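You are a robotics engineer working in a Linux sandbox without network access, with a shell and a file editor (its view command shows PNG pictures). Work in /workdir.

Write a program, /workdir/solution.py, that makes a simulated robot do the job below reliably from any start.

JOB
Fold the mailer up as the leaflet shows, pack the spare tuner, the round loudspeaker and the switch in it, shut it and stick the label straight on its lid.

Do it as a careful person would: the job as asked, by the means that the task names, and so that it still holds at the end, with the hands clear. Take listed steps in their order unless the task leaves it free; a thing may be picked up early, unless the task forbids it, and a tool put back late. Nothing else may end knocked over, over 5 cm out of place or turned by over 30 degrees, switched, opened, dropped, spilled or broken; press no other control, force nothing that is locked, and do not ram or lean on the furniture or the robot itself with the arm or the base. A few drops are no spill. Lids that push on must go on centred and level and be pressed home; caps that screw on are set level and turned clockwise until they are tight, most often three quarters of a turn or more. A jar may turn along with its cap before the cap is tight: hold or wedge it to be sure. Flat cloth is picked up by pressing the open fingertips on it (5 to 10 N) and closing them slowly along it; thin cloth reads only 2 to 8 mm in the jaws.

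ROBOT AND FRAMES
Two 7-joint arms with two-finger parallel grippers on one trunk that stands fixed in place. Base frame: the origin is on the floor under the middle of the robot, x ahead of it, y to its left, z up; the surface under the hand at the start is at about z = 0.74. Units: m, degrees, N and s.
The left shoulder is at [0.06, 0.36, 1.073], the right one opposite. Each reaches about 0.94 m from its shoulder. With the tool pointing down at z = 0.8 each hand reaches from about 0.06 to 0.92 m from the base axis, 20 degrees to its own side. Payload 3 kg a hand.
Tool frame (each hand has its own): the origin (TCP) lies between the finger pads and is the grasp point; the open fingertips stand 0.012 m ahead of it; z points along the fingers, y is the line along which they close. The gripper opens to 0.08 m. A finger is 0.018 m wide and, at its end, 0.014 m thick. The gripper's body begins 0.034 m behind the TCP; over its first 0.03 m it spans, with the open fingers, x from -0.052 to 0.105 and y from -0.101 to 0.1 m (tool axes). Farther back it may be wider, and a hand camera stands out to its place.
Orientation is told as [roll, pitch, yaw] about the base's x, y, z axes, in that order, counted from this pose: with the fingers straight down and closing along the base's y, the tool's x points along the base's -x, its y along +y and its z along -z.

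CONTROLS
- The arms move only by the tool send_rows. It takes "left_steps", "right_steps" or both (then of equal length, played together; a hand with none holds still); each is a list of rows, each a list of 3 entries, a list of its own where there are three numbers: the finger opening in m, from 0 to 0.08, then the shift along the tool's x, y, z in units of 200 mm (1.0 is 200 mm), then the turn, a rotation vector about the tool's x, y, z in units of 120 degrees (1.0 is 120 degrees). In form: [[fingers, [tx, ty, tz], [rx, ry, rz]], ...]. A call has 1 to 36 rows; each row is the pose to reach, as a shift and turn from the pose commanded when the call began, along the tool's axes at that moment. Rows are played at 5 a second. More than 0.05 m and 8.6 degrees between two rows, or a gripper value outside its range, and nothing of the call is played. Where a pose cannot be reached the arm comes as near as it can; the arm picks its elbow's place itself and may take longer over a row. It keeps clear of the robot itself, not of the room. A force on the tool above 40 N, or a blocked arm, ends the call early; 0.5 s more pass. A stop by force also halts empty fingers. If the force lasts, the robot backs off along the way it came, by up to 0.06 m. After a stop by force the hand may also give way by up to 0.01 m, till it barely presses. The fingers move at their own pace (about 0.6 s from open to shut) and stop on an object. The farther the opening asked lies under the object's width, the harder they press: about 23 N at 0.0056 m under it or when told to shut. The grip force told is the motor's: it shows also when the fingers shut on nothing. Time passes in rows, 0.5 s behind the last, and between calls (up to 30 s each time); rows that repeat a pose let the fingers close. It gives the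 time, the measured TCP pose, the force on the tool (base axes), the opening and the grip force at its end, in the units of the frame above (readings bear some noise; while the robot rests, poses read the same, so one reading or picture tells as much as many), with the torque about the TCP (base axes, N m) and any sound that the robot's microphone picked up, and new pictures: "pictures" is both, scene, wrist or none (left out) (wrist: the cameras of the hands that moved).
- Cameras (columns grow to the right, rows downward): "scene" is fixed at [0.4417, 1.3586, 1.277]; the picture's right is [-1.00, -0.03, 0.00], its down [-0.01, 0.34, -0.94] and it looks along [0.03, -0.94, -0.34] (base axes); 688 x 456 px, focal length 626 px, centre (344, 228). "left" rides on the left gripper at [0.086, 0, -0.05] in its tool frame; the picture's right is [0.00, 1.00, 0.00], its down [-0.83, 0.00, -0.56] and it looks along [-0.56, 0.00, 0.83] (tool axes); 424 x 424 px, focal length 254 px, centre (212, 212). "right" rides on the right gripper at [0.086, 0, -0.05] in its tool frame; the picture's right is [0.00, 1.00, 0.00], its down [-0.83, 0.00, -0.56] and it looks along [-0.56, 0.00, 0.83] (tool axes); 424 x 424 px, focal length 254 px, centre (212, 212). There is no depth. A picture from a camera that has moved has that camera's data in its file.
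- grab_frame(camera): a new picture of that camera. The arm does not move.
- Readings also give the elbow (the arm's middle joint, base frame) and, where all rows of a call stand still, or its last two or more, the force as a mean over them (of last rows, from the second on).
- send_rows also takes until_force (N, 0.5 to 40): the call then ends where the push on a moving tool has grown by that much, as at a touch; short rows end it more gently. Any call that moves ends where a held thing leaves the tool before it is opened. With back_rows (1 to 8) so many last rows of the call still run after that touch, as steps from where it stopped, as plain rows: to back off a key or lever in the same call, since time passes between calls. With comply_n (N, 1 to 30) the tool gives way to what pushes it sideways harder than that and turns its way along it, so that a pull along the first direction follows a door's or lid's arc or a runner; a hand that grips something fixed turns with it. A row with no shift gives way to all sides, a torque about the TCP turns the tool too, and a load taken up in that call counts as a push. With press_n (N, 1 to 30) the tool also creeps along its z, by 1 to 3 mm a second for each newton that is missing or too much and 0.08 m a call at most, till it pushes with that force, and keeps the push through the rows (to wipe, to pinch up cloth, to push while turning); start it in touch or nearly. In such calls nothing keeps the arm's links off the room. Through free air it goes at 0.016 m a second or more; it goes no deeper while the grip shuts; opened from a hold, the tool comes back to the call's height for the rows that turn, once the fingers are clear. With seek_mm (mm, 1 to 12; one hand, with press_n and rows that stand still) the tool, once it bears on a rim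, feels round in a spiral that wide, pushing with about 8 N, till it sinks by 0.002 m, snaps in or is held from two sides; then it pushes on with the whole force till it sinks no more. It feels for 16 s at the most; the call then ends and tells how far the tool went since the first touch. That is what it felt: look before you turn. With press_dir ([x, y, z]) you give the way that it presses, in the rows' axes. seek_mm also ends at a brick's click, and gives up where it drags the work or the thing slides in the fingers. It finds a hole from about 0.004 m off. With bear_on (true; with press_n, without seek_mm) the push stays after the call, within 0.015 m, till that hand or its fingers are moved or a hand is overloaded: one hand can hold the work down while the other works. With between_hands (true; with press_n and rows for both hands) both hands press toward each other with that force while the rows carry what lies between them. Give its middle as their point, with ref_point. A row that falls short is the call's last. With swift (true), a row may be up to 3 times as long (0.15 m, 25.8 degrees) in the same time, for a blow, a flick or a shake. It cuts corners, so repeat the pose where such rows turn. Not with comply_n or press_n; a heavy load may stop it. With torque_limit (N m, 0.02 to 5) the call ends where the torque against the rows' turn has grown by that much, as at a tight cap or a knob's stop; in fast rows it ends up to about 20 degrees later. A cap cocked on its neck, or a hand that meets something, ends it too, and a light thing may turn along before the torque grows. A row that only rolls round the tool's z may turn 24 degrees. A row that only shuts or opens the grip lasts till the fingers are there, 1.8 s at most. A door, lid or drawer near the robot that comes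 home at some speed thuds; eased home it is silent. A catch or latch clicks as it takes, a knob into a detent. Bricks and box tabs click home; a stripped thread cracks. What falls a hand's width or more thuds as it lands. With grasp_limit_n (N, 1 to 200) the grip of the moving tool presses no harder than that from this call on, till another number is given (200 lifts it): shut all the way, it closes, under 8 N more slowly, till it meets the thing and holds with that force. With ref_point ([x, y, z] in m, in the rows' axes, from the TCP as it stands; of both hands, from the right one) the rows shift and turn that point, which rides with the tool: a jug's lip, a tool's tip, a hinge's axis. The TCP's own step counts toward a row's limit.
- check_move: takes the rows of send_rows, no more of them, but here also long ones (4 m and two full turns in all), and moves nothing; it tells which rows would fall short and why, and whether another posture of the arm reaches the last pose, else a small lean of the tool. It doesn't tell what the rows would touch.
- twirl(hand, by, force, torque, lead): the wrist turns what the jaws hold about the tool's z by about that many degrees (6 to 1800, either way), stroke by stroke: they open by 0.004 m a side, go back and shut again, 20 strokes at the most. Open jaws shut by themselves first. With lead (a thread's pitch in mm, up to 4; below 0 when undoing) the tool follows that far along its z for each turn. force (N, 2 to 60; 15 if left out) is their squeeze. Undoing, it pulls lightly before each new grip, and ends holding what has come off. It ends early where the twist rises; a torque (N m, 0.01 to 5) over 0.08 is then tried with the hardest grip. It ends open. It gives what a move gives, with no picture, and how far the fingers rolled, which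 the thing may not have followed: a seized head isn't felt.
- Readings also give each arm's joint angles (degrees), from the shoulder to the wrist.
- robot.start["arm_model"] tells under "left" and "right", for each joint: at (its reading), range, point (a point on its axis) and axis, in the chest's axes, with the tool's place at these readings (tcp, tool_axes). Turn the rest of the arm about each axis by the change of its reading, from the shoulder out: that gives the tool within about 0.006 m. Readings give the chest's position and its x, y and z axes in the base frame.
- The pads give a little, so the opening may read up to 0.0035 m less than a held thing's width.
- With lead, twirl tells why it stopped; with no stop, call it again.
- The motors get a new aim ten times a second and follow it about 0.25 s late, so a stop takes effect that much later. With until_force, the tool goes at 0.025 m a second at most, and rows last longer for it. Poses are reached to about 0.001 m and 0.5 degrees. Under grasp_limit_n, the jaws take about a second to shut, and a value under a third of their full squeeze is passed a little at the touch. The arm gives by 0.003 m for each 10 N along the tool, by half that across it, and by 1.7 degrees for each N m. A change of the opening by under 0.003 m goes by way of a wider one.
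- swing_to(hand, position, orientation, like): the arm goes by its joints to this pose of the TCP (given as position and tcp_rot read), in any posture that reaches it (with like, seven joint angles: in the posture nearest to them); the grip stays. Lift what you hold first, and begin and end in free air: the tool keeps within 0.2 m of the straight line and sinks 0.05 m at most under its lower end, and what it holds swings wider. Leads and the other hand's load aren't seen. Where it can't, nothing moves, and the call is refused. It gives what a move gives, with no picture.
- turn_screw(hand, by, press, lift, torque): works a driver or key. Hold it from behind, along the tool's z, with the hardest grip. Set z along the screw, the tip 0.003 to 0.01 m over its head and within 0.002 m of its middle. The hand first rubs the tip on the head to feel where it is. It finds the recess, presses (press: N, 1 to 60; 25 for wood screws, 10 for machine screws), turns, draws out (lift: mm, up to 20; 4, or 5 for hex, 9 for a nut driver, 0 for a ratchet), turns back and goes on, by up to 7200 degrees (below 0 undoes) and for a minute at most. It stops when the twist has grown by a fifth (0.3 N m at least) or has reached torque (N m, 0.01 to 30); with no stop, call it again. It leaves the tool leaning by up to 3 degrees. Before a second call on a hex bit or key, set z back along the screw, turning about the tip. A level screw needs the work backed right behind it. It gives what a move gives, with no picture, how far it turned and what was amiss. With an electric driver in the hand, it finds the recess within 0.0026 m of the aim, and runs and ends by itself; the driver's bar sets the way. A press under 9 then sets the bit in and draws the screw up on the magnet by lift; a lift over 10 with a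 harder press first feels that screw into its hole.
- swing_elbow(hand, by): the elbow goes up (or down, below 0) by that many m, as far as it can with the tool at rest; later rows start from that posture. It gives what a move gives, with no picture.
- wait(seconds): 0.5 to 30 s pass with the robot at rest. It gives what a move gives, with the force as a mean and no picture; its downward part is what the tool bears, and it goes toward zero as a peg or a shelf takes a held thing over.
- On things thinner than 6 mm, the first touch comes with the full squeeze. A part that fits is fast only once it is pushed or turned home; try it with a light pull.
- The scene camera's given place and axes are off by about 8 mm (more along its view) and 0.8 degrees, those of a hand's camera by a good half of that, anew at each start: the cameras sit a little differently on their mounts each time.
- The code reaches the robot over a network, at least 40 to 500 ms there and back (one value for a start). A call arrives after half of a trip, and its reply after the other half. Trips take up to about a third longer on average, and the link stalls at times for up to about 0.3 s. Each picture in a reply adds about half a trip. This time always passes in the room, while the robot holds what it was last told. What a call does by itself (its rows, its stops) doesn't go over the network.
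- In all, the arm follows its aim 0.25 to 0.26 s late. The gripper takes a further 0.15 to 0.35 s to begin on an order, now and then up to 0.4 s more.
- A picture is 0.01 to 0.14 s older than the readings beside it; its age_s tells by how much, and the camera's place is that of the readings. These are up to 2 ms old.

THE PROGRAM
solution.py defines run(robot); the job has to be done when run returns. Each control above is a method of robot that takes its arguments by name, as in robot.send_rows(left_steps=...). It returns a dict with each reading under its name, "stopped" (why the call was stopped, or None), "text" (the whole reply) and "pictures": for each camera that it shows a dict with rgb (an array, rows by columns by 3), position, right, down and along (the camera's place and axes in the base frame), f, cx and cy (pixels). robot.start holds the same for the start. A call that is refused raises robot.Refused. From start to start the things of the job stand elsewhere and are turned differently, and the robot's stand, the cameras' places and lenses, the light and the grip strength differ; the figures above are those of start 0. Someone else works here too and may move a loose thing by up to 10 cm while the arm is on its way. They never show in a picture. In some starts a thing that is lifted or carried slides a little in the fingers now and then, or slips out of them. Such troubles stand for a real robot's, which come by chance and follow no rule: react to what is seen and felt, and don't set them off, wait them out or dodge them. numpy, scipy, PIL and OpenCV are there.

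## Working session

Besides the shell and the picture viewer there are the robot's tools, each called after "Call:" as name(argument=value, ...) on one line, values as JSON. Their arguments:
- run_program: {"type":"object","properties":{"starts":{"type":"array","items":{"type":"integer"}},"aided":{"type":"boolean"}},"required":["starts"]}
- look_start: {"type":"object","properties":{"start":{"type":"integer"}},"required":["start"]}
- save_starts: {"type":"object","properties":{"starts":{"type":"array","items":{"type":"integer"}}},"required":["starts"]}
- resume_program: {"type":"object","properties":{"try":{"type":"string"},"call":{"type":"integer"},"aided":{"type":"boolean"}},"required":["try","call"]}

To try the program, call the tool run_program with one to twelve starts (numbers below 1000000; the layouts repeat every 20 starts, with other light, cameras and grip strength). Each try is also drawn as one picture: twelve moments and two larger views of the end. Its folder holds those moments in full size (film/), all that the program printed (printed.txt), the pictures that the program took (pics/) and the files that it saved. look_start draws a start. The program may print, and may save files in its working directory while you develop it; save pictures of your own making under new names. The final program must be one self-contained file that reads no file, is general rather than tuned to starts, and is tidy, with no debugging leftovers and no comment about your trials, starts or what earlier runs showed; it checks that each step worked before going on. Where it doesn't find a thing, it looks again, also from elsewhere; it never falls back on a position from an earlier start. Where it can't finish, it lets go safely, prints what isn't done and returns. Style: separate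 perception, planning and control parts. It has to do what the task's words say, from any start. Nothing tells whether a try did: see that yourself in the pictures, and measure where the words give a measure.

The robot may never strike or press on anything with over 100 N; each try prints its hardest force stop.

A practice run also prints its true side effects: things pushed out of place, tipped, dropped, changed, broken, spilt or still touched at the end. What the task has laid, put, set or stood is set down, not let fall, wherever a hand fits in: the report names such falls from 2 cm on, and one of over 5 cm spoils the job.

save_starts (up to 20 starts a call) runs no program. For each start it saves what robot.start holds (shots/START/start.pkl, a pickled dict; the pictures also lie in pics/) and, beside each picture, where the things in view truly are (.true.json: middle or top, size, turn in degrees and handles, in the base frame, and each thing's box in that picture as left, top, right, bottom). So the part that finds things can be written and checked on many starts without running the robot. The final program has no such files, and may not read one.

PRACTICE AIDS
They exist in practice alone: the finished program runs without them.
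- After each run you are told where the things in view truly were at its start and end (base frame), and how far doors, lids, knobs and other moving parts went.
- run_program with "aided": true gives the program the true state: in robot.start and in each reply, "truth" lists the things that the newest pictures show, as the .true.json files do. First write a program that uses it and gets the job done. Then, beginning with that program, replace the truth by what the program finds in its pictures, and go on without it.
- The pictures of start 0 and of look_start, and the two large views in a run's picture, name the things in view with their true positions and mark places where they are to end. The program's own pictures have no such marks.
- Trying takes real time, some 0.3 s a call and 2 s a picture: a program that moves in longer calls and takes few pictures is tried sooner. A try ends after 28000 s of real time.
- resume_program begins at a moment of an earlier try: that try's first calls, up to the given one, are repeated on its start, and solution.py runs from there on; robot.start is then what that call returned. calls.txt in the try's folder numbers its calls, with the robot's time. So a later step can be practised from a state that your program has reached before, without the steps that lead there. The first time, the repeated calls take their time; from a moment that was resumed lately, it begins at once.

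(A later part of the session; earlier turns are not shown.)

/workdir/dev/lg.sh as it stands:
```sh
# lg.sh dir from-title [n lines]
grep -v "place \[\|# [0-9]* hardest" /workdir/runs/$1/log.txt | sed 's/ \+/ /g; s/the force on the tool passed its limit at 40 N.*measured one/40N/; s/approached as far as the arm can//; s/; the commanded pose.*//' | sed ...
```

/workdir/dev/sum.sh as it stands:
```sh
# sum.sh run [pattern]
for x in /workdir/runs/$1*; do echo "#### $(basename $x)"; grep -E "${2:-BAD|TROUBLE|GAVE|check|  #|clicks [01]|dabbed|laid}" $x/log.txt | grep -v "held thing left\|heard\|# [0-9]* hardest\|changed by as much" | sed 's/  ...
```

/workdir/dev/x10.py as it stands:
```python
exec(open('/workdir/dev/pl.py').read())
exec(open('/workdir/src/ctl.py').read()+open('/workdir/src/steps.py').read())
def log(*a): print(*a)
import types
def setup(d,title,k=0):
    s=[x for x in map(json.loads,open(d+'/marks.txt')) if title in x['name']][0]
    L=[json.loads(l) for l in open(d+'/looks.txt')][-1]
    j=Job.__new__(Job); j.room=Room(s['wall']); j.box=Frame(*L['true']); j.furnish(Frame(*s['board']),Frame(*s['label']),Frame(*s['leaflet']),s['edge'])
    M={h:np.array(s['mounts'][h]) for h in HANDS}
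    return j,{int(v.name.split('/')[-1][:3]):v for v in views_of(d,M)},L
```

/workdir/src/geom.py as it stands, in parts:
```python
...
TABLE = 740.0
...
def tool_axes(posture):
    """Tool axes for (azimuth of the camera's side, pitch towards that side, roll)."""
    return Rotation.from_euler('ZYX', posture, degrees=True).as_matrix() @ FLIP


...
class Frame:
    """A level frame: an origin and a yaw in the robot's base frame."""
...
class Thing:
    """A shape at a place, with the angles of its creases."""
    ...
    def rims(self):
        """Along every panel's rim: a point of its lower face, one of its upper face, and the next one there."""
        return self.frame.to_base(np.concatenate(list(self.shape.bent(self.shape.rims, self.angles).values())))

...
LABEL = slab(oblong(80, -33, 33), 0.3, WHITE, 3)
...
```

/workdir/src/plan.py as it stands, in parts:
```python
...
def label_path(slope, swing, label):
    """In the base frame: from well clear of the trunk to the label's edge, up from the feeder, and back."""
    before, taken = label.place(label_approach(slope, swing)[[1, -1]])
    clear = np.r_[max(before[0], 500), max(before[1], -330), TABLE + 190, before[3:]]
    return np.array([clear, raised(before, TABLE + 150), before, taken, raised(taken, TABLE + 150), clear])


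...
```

Call:
run_program(starts=[32,28,23,24], aided=true)

```text
start 32: the program ran to its end; ended at 1684 s after 778 calls; force stops 1, the hardest at 40 N; side effects: none; picture: runs/089_start32/film.png
truly, at the start (base frame, m): mailer middle [0.318, -0.031, 0.741], turned -105.0 degrees; spare tuner middle [0.319, 0.278, 0.753], turned -85.0 degrees; mailer inside top [0.321, -0.032, 0.743], turned -105.0 degrees; round loudspeaker middle [0.308, 0.358, 0.757], turned -175.0 degrees; switch middle [0.299, 0.437, 0.755], turned -175.0 degrees; label middle [0.33, -0.374, 0.815], turned -106.0 degrees; mailer lid middle [0.472, -0.073, 0.741], turned to -0.0 degrees (shut 90.0, open 0.0); mailer tuck flap middle [0.546, -0.093, 0.741], turned to -0.0 degrees (shut 90.0, open 0.0); mailer back wall middle [0.396, -0.053, 0.741], turned to -0.0 degrees (shut 90.0, open 0.0); mailer left lid wing middle [0.5, 0.025, 0.741], turned to 0.0 degrees (shut 90.0, open 0.0); mailer right lid wing middle [0.447, -0.172, 0.741], turned to 0.0 degrees (shut 90.0, open 0.0); mailer left back ear middle [0.424, 0.057, 0.741], turned to 0.0 degrees (shut 90.0, open 0.0); mailer right back ear middle [0.365, -0.161, 0.741], turned to 0.0 degrees (shut 90.0, open 0.0); mailer leaflet middle [0.735, 0.023, 0.873], turned -82.0 degrees; mailer left outer wall middle [0.349, 0.086, 0.741], turned to -0.0 degrees (shut 90.0, open 0.0); order board middle [0.308, 0.358, 0.743], turned -175.0 degrees
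truly, at the end (base frame, m): label middle [0.488, -0.029, 0.796], turned -119.0 degrees; mailer lid middle [0.496, -0.017, 0.794], turned to 91.3 degrees (shut 90.0, open 0.0); mailer right wall top middle [0.452, -0.096, 0.796], turned to 90.9 degrees (shut 90.0, open 0.0); mailer left wall top middle [0.539, 0.062, 0.796], turned to 90.7 degrees (shut 90.0, open 0.0); mailer back wall middle [0.542, -0.043, 0.769], turned to 91.2 degrees (shut 90.0, open 0.0); mailer right lid wing middle [0.457, -0.089, 0.774], turned to 91.3 degrees (shut 90.0, open 0.0); mailer front wall middle [0.449, 0.009, 0.769], turned to 89.0 degrees (shut 90.0, open 0.0); mailer tuck flap middle [0.451, 0.007, 0.768], turned to 88.2 degrees (shut 90.0, open 0.0); mailer right inner wall middle [0.454, -0.093, 0.769], turned to 88.3 degrees (shut 90.0, open 0.0); mailer right outer wall middle [0.451, -0.099, 0.769], turned to 89.5 degrees (shut 90.0, open 0.0); mailer left inner wall middle [0.537, 0.059, 0.769], turned to 88.6 degrees (shut 90.0, open 0.0); mailer left outer wall middle [0.541, 0.065, 0.769], turned to 89.5 degrees (shut 90.0, open 0.0); mailer leaflet middle [0.735, 0.023, 0.873], turned -82.0 degrees; order board middle [0.308, 0.358, 0.743], turned -175.0 degrees
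truly, parts that move: mailer lid turns from 90 (shut) to 0 (open) degrees: -0 at the start, -4.6 to 91.3 on the way, 91.3 at the end; mailer tuck flap turns from 90 (shut) to 0 (open) degrees: -0 at the start, -0.7 to 113.6 on the way, 88.2 at the end; mailer back wall turns from 90 (shut) to 0 (open) degrees: -0 at the start, -0.1 to 91.4 on the way, 91.2 at the end; mailer left lid wing turns from 90 (shut) to 0 (open) degrees: 0 at the start, 0 to 164 on the way, 97.1 at the end; mailer right lid wing turns from 90 (shut) to 0 (open) degrees: 0 at the start, 0 to 155.6 on the way, 91.3 at the end; mailer left back ear turns from 90 (shut) to 0 (open) degrees: 0 at the start, -3.4 to 160 on the way, 89.4 at the end; mailer right back ear turns from 90 (shut) to 0 (open) degrees: 0 at the start, -1.2 to 158.9 on the way, 89.4 at the end; mailer left outer wall turns from 90 (shut) to 0 (open) degrees: -0 at the start, -0 to 90.5 on the way, 89.5 at the end

start 28: the program ran to its end; ended at 1825 s after 815 calls; force stops 0; side effects: none; picture: runs/089_start28/film.png
truly, at the start (base frame, m): mailer middle [0.352, -0.084, 0.741], turned -62.0 degrees; spare tuner middle [0.314, 0.198, 0.753], turned -169.0 degrees; mailer inside top [0.356, -0.082, 0.743], turned -62.0 degrees; round loudspeaker middle [0.392, 0.218, 0.757], turned 101.0 degrees; switch middle [0.47, 0.233, 0.755], turned 101.0 degrees; label middle [0.439, -0.483, 0.815], turned -73.0 degrees; mailer right back ear middle [0.475, -0.147, 0.741], turned to 0.0 degrees (shut 90.0, open 0.0); mailer right inner wall middle [0.437, -0.245, 0.741], turned to 0.0 degrees (shut 90.0, open 0.0); mailer right wall top middle [0.423, -0.218, 0.741], turned to 0.0 degrees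 (shut 90.0, open 0.0); mailer right outer wall middle [0.408, -0.191, 0.741], turned to -0.0 degrees (shut 90.0, open 0.0); mailer right lid wing middle [0.542, -0.099, 0.741], turned to 0.0 degrees (shut 90.0, open 0.0); order board middle [0.392, 0.218, 0.743], turned 101.0 degrees; mailer right front ear middle [0.334, -0.221, 0.741], turned to -0.0 degrees (shut 90.0, open 0.0); mailer back wall middle [0.424, -0.046, 0.741], turned to -0.0 degrees (shut 90.0, open 0.0); mailer left lid wing middle [0.448, 0.082, 0.741], turned to 0.0 degrees (shut 90.0, open 0.0); mailer lid middle [0.494, -0.009, 0.741], turned to -0.0 degrees (shut 90.0, open 0.0)
truly, at the end (base frame, m): label middle [0.569, 0.014, 0.796], turned -108.0 degrees; mailer lid middle [0.577, 0.026, 0.794], turned to 93.2 degrees (shut 90.0, open 0.0); mailer right wall top middle [0.546, -0.059, 0.796], turned to 91.2 degrees (shut 90.0, open 0.0); mailer left wall top middle [0.603, 0.112, 0.796], turned to 90.8 degrees (shut 90.0, open 0.0); mailer back wall middle [0.626, 0.01, 0.769], turned to 89.3 degrees (shut 90.0, open 0.0); mailer right lid wing middle [0.551, -0.051, 0.774], turned to 93.8 degrees (shut 90.0, open 0.0); mailer tuck flap middle [0.527, 0.042, 0.768], turned to 86.0 degrees (shut 90.0, open 0.0); mailer front wall middle [0.523, 0.044, 0.769], turned to 89.2 degrees (shut 90.0, open 0.0); mailer right inner wall middle [0.547, -0.055, 0.769], turned to 88.1 degrees (shut 90.0, open 0.0); mailer right outer wall middle [0.545, -0.062, 0.769], turned to 89.5 degrees (shut 90.0, open 0.0); mailer left inner wall middle [0.602, 0.109, 0.769], turned to 88.5 degrees (shut 90.0, open 0.0); mailer left outer wall middle [0.604, 0.115, 0.769], turned to 89.5 degrees (shut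 90.0, open 0.0); mailer left front ear middle [0.574, 0.122, 0.768], turned to 89.5 degrees (shut 90.0, open 0.0); mailer leaflet middle [0.785, -0.087, 0.873], turned -86.0 degrees; label feeder middle [0.487, -0.469, 0.777], turned -74.0 degrees; order board middle [0.392, 0.218, 0.743], turned 100.0 degrees
truly, parts that move: mailer right back ear turns from 90 (shut) to 0 (open) degrees: 0 at the start, -1.2 to 160.3 on the way, 89.8 at the end; mailer right inner wall turns from 90 (shut) to 0 (open) degrees: 0 at the start, 0 to 112.5 on the way, 88.1 at the end; mailer right wall top turns from 90 (shut) to 0 (open) degrees: 0 at the start, 0 to 94 on the way, 91.2 at the end; mailer right outer wall turns from 90 (shut) to 0 (open) degrees: -0 at the start, -0 to 90.7 on the way, 89.5 at the end; mailer right lid wing turns from 90 (shut) to 0 (open) degrees: 0 at the start, 0 to 94.1 on the way, 93.8 at the end; mailer right front ear turns from 90 (shut) to 0 (open) degrees: -0 at the start, -1.1 to 164.3 on the way, 89.5 at the end; mailer back wall turns from 90 (shut) to 0 (open) degrees: -0 at the start, -0.1 to 91.1 on the way, 89.3 at the end; mailer left lid wing turns from 90 (shut) to 0 (open) degrees: 0 at the start, 0 to 162.5 on the way, 95.9 at the end
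raise the back wall: not as it should be: back wall

start 23: the program ran to its end; ended at 1720 s after 853 calls; force stops 2, the hardest at 40 N; side effects: none; picture: runs/089_start23/film.png
truly, at the start (base frame, m): mailer middle [0.407, -0.033, 0.742], turned -119.0 degrees; spare tuner middle [0.458, 0.213, 0.753], turned -71.0 degrees; mailer inside top [0.411, -0.035, 0.743], turned -119.0 degrees; round loudspeaker middle [0.429, 0.287, 0.757], turned -161.0 degrees; switch middle [0.402, 0.363, 0.755], turned -161.0 degrees; label middle [0.396, -0.409, 0.815], turned -117.0 degrees; mailer leaflet middle [0.768, -0.145, 0.873], turned -99.0 degrees; order board middle [0.429, 0.287, 0.743], turned -161.0 degrees; mailer tuck flap middle [0.615, -0.146, 0.742], turned to 0.0 degrees (shut 90.0, open 0.0); mailer lid middle [0.548, -0.11, 0.742], turned to -0.0 degrees (shut 90.0, open 0.0); mailer right lid wing middle [0.5, -0.2, 0.742], turned to 0.0 degrees (shut 90.0, open 0.0); mailer left inner wall middle [0.495, 0.127, 0.742], turned to 0.0 degrees (shut 90.0, open 0.0); mailer left lid wing middle [0.598, -0.021, 0.742], turned to 0.0 degrees (shut 90.0, open 0.0); mailer back wall middle [0.479, -0.072, 0.742], turned to -0.0 degrees (shut 90.0, open 0.0); mailer left wall top middle [0.48, 0.1, 0.742], turned to 0.0 degrees (shut 90.0, open 0.0); mailer right back ear middle [0.423, -0.17, 0.742], turned to -0.0 degrees (shut 90.0, open 0.0)
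truly, at the end (base frame, m): label middle [0.515, 0.002, 0.796], turned -89.0 degrees; mailer lid middle [0.518, 0.015, 0.794], turned to 92.9 degrees (shut 90.0, open 0.0); mailer right wall top middle [0.518, -0.075, 0.796], turned to 91.2 degrees (shut 90.0, open 0.0); mailer left wall top middle [0.514, 0.105, 0.796], turned to 90.6 degrees (shut 90.0, open 0.0); mailer back wall middle [0.57, 0.016, 0.769], turned to 89.7 degrees (shut 90.0, open 0.0); mailer right lid wing middle [0.52, -0.066, 0.774], turned to 92.3 degrees (shut 90.0, open 0.0); mailer tuck flap middle [0.466, 0.014, 0.768], turned to 86.5 degrees (shut 90.0, open 0.0); mailer front wall middle [0.462, 0.014, 0.769], turned to 89.4 degrees (shut 90.0, open 0.0); mailer right inner wall middle [0.518, -0.071, 0.769], turned to 88.1 degrees (shut 90.0, open 0.0); mailer right outer wall middle [0.518, -0.078, 0.769], turned to 89.5 degrees (shut 90.0, open 0.0); mailer right front ear middle [0.487, -0.076, 0.768], turned to 89.5 degrees (shut 90.0, open 0.0); mailer left inner wall middle [0.514, 0.102, 0.769], turned to 88.7 degrees (shut 90.0, open 0.0); mailer left outer wall middle [0.514, 0.109, 0.769], turned to 89.5 degrees (shut 90.0, open 0.0); mailer left front ear middle [0.484, 0.105, 0.768], turned to 89.5 degrees (shut 90.0, open 0.0); label feeder middle [0.44, -0.432, 0.777], turned -117.0 degrees; mailer leaflet middle [0.768, -0.145, 0.873], turned -99.0 degrees
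truly, parts that move: mailer tuck flap turns from 90 (shut) to 0 (open) degrees: 0 at the start, -1.4 to 108.8 on the way, 86.5 at the end; mailer lid turns from 90 (shut) to 0 (open) degrees: -0 at the start, -1.2 to 92.9 on the way, 92.9 at the end; mailer right lid wing turns from 90 (shut) to 0 (open) degrees: 0 at the start, 0 to 157.1 on the way, 92.3 at the end; mailer left inner wall turns from 90 (shut) to 0 (open) degrees: 0 at the start, 0 to 108.6 on the way, 88.7 at the end; mailer left lid wing turns from 90 (shut) to 0 (open) degrees: 0 at the start, -0.3 to 158.1 on the way, 91.7 at the end; mailer back wall turns from 90 (shut) to 0 (open) degrees: -0 at the start, -0.1 to 90 on the way, 89.7 at the end; mailer left wall top turns from 90 (shut) to 0 (open) degrees: 0 at the start, -0.2 to 99.2 on the way, 90.6 at the end; mailer right back ear turns from 90 (shut) to 0 (open) degrees: -0 at the start, -1.2 to 159.1 on the way, 89.5 at the end
pack the third part: the left hand does not hold the switch

start 24: the program ran to its end; ended at 2039 s after 888 calls; force stops 1, the hardest at 40 N; side effects: none; picture: runs/089_start24/film.png
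truly, at the start (base frame, m): mailer middle [0.338, 0.045, 0.741], turned -97.0 degrees; spare tuner middle [0.459, 0.368, 0.753], turned -51.0 degrees; mailer inside top [0.342, 0.045, 0.743], turned -97.0 degrees; round loudspeaker middle [0.406, 0.428, 0.757], turned -141.0 degrees; switch middle [0.355, 0.49, 0.755], turned -141.0 degrees; label middle [0.335, -0.245, 0.815], turned -109.0 degrees; mailer tuck flap middle [0.573, 0.017, 0.741], turned to -0.0 degrees (shut 90.0, open 0.0); mailer lid middle [0.498, 0.026, 0.741], turned to -0.0 degrees (shut 90.0, open 0.0); mailer right lid wing middle [0.486, -0.075, 0.741], turned to 0.0 degrees (shut 90.0, open 0.0); mailer left lid wing middle [0.511, 0.127, 0.741], turned to 0.0 degrees (shut 90.0, open 0.0); mailer back wall middle [0.419, 0.035, 0.741], turned to -0.0 degrees (shut 90.0, open 0.0); mailer leaflet middle [0.736, 0.159, 0.873], turned -77.0 degrees; order board middle [0.406, 0.428, 0.743], turned -141.0 degrees; mailer right back ear middle [0.404, -0.077, 0.741], turned to 0.0 degrees (shut 90.0, open 0.0); mailer left back ear middle [0.431, 0.148, 0.741], turned to 0.0 degrees (shut 90.0, open 0.0); mailer right outer wall middle [0.324, -0.075, 0.741], turned to -0.0 degrees (shut 90.0, open 0.0)
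truly, at the end (base frame, m): label middle [0.499, 0.046, 0.796], turned -89.0 degrees; mailer lid middle [0.503, 0.061, 0.794], turned to 92.5 degrees (shut 90.0, open 0.0); mailer right wall top middle [0.504, -0.029, 0.796], turned to 91.3 degrees (shut 90.0, open 0.0); mailer left wall top middle [0.499, 0.151, 0.797], turned to 90.3 degrees (shut 90.0, open 0.0); mailer back wall middle [0.555, 0.062, 0.769], turned to 90.0 degrees (shut 90.0, open 0.0); mailer right lid wing middle [0.505, -0.02, 0.774], turned to 94.5 degrees (shut 90.0, open 0.0); mailer tuck flap middle [0.451, 0.06, 0.768], turned to 86.8 degrees (shut 90.0, open 0.0); mailer front wall middle [0.448, 0.059, 0.769], turned to 89.0 degrees (shut 90.0, open 0.0); mailer right inner wall middle [0.504, -0.026, 0.769], turned to 87.9 degrees (shut 90.0, open 0.0); mailer right outer wall middle [0.504, -0.033, 0.769], turned to 89.5 degrees (shut 90.0, open 0.0); mailer right front ear middle [0.473, -0.03, 0.768], turned to 89.5 degrees (shut 90.0, open 0.0); mailer left inner wall middle [0.499, 0.147, 0.769], turned to 88.9 degrees (shut 90.0, open 0.0); mailer left outer wall middle [0.499, 0.154, 0.769], turned to 89.5 degrees (shut 90.0, open 0.0); label feeder middle [0.381, -0.26, 0.777], turned -110.0 degrees; mailer left front ear middle [0.469, 0.15, 0.768], turned to 89.4 degrees (shut 90.0, open 0.0); mailer leaflet middle [0.736, 0.159, 0.873], turned -77.0 degrees
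truly, parts that move: mailer tuck flap turns from 90 (shut) to 0 (open) degrees: -0 at the start, -0 to 107.5 on the way, 86.8 at the end; mailer lid turns from 90 (shut) to 0 (open) degrees: -0 at the start, -1.1 to 92.6 on the way, 92.5 at the end; mailer right lid wing turns from 90 (shut) to 0 (open) degrees: 0 at the start, 0 to 160.5 on the way, 94.5 at the end; mailer left lid wing turns from 90 (shut) to 0 (open) degrees: 0 at the start, 0 to 163.2 on the way, 95.6 at the end; mailer back wall turns from 90 (shut) to 0 (open) degrees: -0 at the start, -0.1 to 91.4 on the way, 90 at the end; mailer right back ear turns from 90 (shut) to 0 (open) degrees: 0 at the start, -1.2 to 157.1 on the way, 89.5 at the end; mailer left back ear turns from 90 (shut) to 0 (open) degrees: 0 at the start, -3.5 to 160.5 on the way, 89.5 at the end; mailer right outer wall turns from 90 (shut) to 0 (open) degrees: -0 at the start, -0 to 90.6 on the way, 89.5 at the end
start the front crease: the fingers find no hold on the front wall
```

```bash
cd /workdir; N=22 W=110 sh dev/sum.sh 089 "BAD|TROUBLE|GAVE|refused|kept|spots|rub|lies|label at|limit"
```

```text
#### 089_start23
 # 45 stopped in row 4 (right hand): 40N
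 # 58 stopped in row 2 (right hand): 40N
 lies tuner [-41.9 -14.6 3. ] -91
 lies loudspeaker [ 8.8 11. 3. ] 38
TROUBLE the left hand does not hold the switch [ -7. 60.6 60.2 105.5 -62.9 42.8 83.5] [-10.3 -31.7 -0.5 152.1 
 lies switch [ 50.1 -14.4 3. ] 90
 spots [-73. 62.] -47.0 [-1]
 spots [-68.6 62. ] -47.0 [-1]
 spots [-62. 62.] -47.0 []
[715] rub l:[-3.6 -28.4 66.9] F[-1.7 0.4 5.6] g40.3 | d(0.5,-0.8,0.4) z-0 bw=90 fw=90 liw=89 llw=92 low=90 lwt
 kept 0.9 best 0.7
 kept 0.9 best 0.7
 label at [-1.5 -2.9 0. ] -0.1
 label at [-1.6 -2.9 0. ] -0.1
 label at [-0.5 -2.5 0. ] -0.1
#### 089_start24
TROUBLE the fingers find no hold on the front wall [-14.2 50.5 51.5 124.7 -30.7 53.1 53.3] [ 73.4 29. -3.9 135
 refused left it found no way there; nothing moved
 lies tuner [-47.3 -11.3 3. ] -91
 lies loudspeaker [ 8.4 11.7 3. ] 7
 lies switch [ 50.9 -16.2 3. ] 90
 spots [-74. 64.] -45.205 [-1]
 spots [-68. 63.] -46.0 [-1]
 spots [-61. 63.] -46.0 []
 # 672 stopped (left hand): 40N
[690] rub l:[-0.6 -28.6 66.7] F[-2.8 -4. 12. ] g40.4 | d(-0.6,-0.3,-0.0) z-0 bw=91 fw=89 liw=89 llw=96 lwt=90 
 kept 4.3 best 0.5
 kept 10.9 best 0.5
 label at [-0.7 -4. 0. ] -0.6
 label at [-0.2 -4. 0. ] -0.4
 label at [ 0.3 -2.5 0. ] -0.4
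#### 089_start28
[142] LOCATED 0.76 d(1.3,7.8,1.0) bw=14/28 BAD BOX
 lies switch [ 50.9 -21.9 3. ] -90
 lies loudspeaker [8.3 9.6 3. ] -69
 lies tuner [-44.9 -11.8 3. ] -91
 spots [-65. 69.] -44.875 [1]
 spots [-65. 62.] -44.0 []
[678] rub l:[-1. -31.3 66.7] F[-2.6 -2.1 8. ] g40.5 | d(0.6,-0.6,0.3) z-0 bw=91 fw=89 liw=88 llw=96 lwt=91 l=9
 kept 5.6 best 0.4
 kept 5.1 best 0.4
 label at [-1.4 -2.4 0. ] 0.0
 label at [-1.4 -2.3 0. ] 0.0
 label at [-0.1 0.5 0. ] 0.1
#### 089_start32
 lies tuner [-44.9 -2.5 3. ] 90
 lies loudspeaker [ 9.7 12.5 3. ] -114
 lies switch [ 52. -15.3 3. ] 88
 spots [-73. 65.] -40.0 [-1]
 spots [-67. 64.] -40.0 []
[642] rub l:[1.2 -29.9 66.7] F[0.6 -3.2 11.4] g40.2 | d(0.8,-1.3,0.2) z-0 bw=91 fw=89 liw=89 llw=97 lwt=91 l=9
 kept 10.3 best 1.2
 # 694 stopped (left hand): 40N
 kept 10.1 best 1.2
 label at [-1.5 -1.1 0. ] 0.0
 label at [-1.5 -1.1 0. ] 0.0
 label at [-2.3 -0.7 0. ] 0.1
```

```bash
cd /workdir; for a in "089_start24 672" "089_start32 694"; do set -- $a; echo "## $1"; grep -B7 -A5 "# $2 stopped" runs/$1/log.txt | grep -v hardest | sed 's/ \+/ /g' | cut -c1-260; done; W=170 sh dev/lg.sh 089_start28 'raise the back' 16;  W=130 sh dev/lg.sh 089_start24 'start the front' 20
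```

```text
## 089_start24
 split left 2
[662] (50, 114) r:[28.5 -51.4 99.3] F[1.1 -4.4 0.3] g39.3 l:[-27.6 28.6 101.9] F[-0.3 4.8 4.1] g40.1 | d(-0.5,4.2,0.5) z-0 bw=91 fw=90 liw=89 llw=96 low=90 lwt=90 l=48 rlw=95 rwt=92 tf=106
[664] (62, 115) r:[28.1 -56. 79.9] F[0.8 -3.5 -0.7] g39.4 l:[-27.7 20.9 93.3] F[-0.5 3.4 3.8] g40.1 | d(-0.7,4.3,0.7) z-0 bw=91 fw=90 liw=89 llw=96 low=90 lwt=90 l=59 rlw=95 rwt=92 tf=108
[666] (68, 112) r:[27.7 -58.7 70.5] F[0. -2.6 -0.6] g39.9 l:[-27.9 18. 89. ] F[0.7 2.3 3.2] g40.1 | d(-1.1,5.0,0.7) z-0 bw=91 fw=90 liw=89 llw=96 low=90 lwt=90 l=66 rlw=95 rwt=92 tf=104
[669] 84 l:[-28.2 12.1 75.8] F[1.4 0.4 2.5] g40.6 | d(-1.5,4.7,0.9) z-0 bw=91 fw=90 liw=89 llw=96 low=90 lwt=90 l=82 rlw=95 rwt=92 tf=97
[670] 90 l:[-28.2 10.9 72.7] F[-0. -0.8 8.2] g40.4 | d(-1.5,4.6,0.9) z-0 bw=91 fw=89 liw=89 llw=96 low=90 lwt=90 l=86 rlw=95 rwt=92 tf=93
[671] 94 l:[-28.1 10.9 72.4] F[-2.3 -2.7 16.3] g40.4 | d(-1.5,4.6,0.9) z-0 bw=91 fw=89 liw=89 llw=96 low=90 lwt=90 l=86 rlw=95 rwt=92 tf=93
 # 672 stopped (left hand): the force on the tool passed its limit at 40 N (the readings are from after the stop); the commanded pose is now the measured one
 split left 3
[684] LOCATED 0.92 d(-0.6,-0.3,-0.0) l=91/90
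== press the lid home call 684 clock 1588.2
 # 689 stopped in row 1 (left hand): the force on the tool changed by as much as was asked; the commanded pose now lies on the row's line, as far along as the tool got
[690] rub l:[-0.6 -28.6 66.7] F[-2.8 -4. 12. ] g40.4 | d(-0.6,-0.3,-0.0) z-0 bw=91 fw=89 liw=89 llw=96 lwt=90 l=92 riw=88 rlw=95 rwt=92 tf=88
## 089_start32
[679] 1497.5 gripped [ -2.1 -22.4 16.6] F[-0.2 0.2 0.2] g0.5 label [-0.5 -0.4 9. ] 0 tilt 0 [0.815, 0.834]
[682] 1499.7 pull [ -2.2 -22.3 16.6] F[-0.7 -0.5 -3.2] g0.5
[684] 1505.2 pull [ -2.3 -22.4 16.7] F[-1.3 -0.8 -4.2] g0.5
[686] 1510.7 pull [ -2.3 -22.4 16.8] F[ 1.5 -1.4 -4.4] g0.5
[688] 1516.2 pull [ -2.2 -22.6 16.8] F[ 3.6 -0.2 -4.8] g0.5
[690] 1521.8 pull [ -2.1 -22.6 16.9] F[-0.1 -0.9 -4. ] g0.5
[692] 1527.3 pull [ -2.3 -22.8 16.9] F[-0.6 -1.2 -3.9] g0.5
 # 694 stopped (left hand): the force on the tool passed its limit at 40 N (the readings are from after the stop); the commanded pose is now the measured one
[694] 1528.8 pull [ -2.6 -23.2 17.3] F[-17. -5.7 7.6] g0.5
[696] 1534.7 pull [ -5.2 -24.3 17.3] F[ 4.5 1.2 -6.6] g0.5
[698] 1540.2 pull [ -4.9 -24.4 17.4] F[-0.7 -1. -6.3] g0.5
[700] 1545.7 pull [ -4.8 -24.6 17.8] F[ 0.2 -1.4 -5.8] g0.5
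[702] 1551.2 pull [ -5.1 -25. 17.9] F[ 3.3 0. -3.1] g0.5
== raise the back wall call 93 clock 209.9
 split left 3
[99] gripped l:[-72.3 -53.8 41.6] F[0.1 0. 0.4] g2.8 | d(0.1,-0.3,-0.1) z0 fw=90
[100] dragged l:[-72.8 -53.1 41.7] F[1.9 0.2 1.6] g2.4 | d(-0.3,0.6,-0.0) z0 fw=90
[106] pressed r:[71.5 78.1 16.8] F[2. -4.1 22.4] g0.0 | d(-0.4,0.8,0.2) z-0 fw=90
[107] base up l:[-71.2 -15.7 116.9] F[-1.6 -0.1 -3.3] g2.4 | d(-0.4,19.6,-1.1) z38 bw=43 fw=58
[114] let go l:[-72.5 -47.4 103.2] F[0.2 -0.7 -0.8] g79.6 | d(0.4,25.4,-0.1) z18 bw=19 fw=84
[123] pressed l:[-193. -0.1 15.1] F[-1. -8.1 22. ] g49.4 | d(0.9,29.6,1.6) z0 bw=19 fw=84
[127] 30 r:[10.8 237.4 106.3] F[0.3 -0.2 0.2] g49.8 | d(0.9,26.8,0.7) z0 
[128] 146 r:[11.5 -93.3 120.3] F[0.1 -0.4 -0.5] g49.8 | d(0.9,26.9,0.7) z0 fw=84
 split left 3
[142] LOCATED 0.76 d(1.3,7.8,1.0) bw=14/28 BAD BOX
 split left 3
[149] pressed l:[-192.7 -0.6 15.7] F[-2. -5.7 18.1] g49.7 | d(1.1,3.5,0.2) z0 bw=14 fw=84
[153] 30 r:[10. 238. 105.3] F[0.2 0.1 -0.1] g49.8 | d(1.3,3.2,0.1) z0 bw=30 l=4
[154] 146 r:[10. -93.1 119. ] F[-0.1 0.8 0.7] g49.7 | d(1.5,2.9,0.1) z0 fw=84 lbe=-3 l=12 tf=3
== start the front crease call 27 clock 42.2
 lifter [(5.1, 'left', 7), (6.3, 'left', 9), (7.7, 'right', 6), (7.8, 'left', 4)]
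 posture left [-45. 33. 92. 123. -11. 81. 52.] strain 3.1 [0. 0. 0. 0. 0. 0. 0.1 0. 0.1 0. ]
 split left 3
 split left 2
 posture right [ 83. -7. -12. 134. -2. 53. 79.] strain 2.8 [0. 0. 0.9 0. 0. 0. 1.8 0. 0. 0. ]
[39] pressed l:[5.7 33. 17.7] F[-4.4 -4.8 20.9] g80.0 | d(-0.2,0.4,-0.1) z-0 
[42] edge r:[-40.1 -116.4 13.5] F[0. -1.5 0.2] g0.0 | d(-0.0,0.6,-0.1) z-0 
[43] edge r:[-40.4 -114.6 13.3] F[0.1 -6.8 0.1] g0.0 | d(0.2,2.1,-0.6) z-0 
[44] edge r:[-40.6 -112.7 13.5] F[-1. -10.1 0.2] g0.0 | d(0.3,3.9,-0.9) z-0 
[45] edge r:[-40.5 -110.3 13.5] F[-1.6 -12.4 0.4] g0.0 | d(1.1,6.0,-0.9) z-0 
[46] edge r:[-40.2 -108.7 13.4] F[-0.7 -13.9 2.7] g0.0 | d(1.2,7.4,-1.1) z-0 
[47] edge r:[-40.6 -107.4 13.5] F[-2. -13.8 0.3] g0.0 | d(1.3,8.9,-1.3) z-0 
[48] edge r:[-40.6 -104.3 13.6] F[-2.5 -13.7 0.2] g0.0 | d(1.6,11.5,-1.7) z-0 
[49] edge r:[-40.9 -103.5 13.7] F[-2.4 -14.7 -0.2] g0.0 | d(1.7,12.2,-1.9) z-0 
[50] edge r:[-41.7 -102.5 13.8] F[-2.3 -15.1 0.3] g0.0 | d(1.6,13.1,-2.3) z-0 
[51] edge r:[-41.6 -102.3 13.9] F[-4.2 -15.7 -0.3] g0.0 | d(1.7,13.2,-2.2) z-0 
TROUBLE the fingers find no hold on the front wall [-14.2 50.5 51.5 124.7 -30.7 53.1 53.3] [ 73.4 29. -3.9 135.6 8.9 15.7 67.8]
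 split left 3
[64] LOCATED 0.99 d(-0.2,0.5,-0.0) fw=0/1
```

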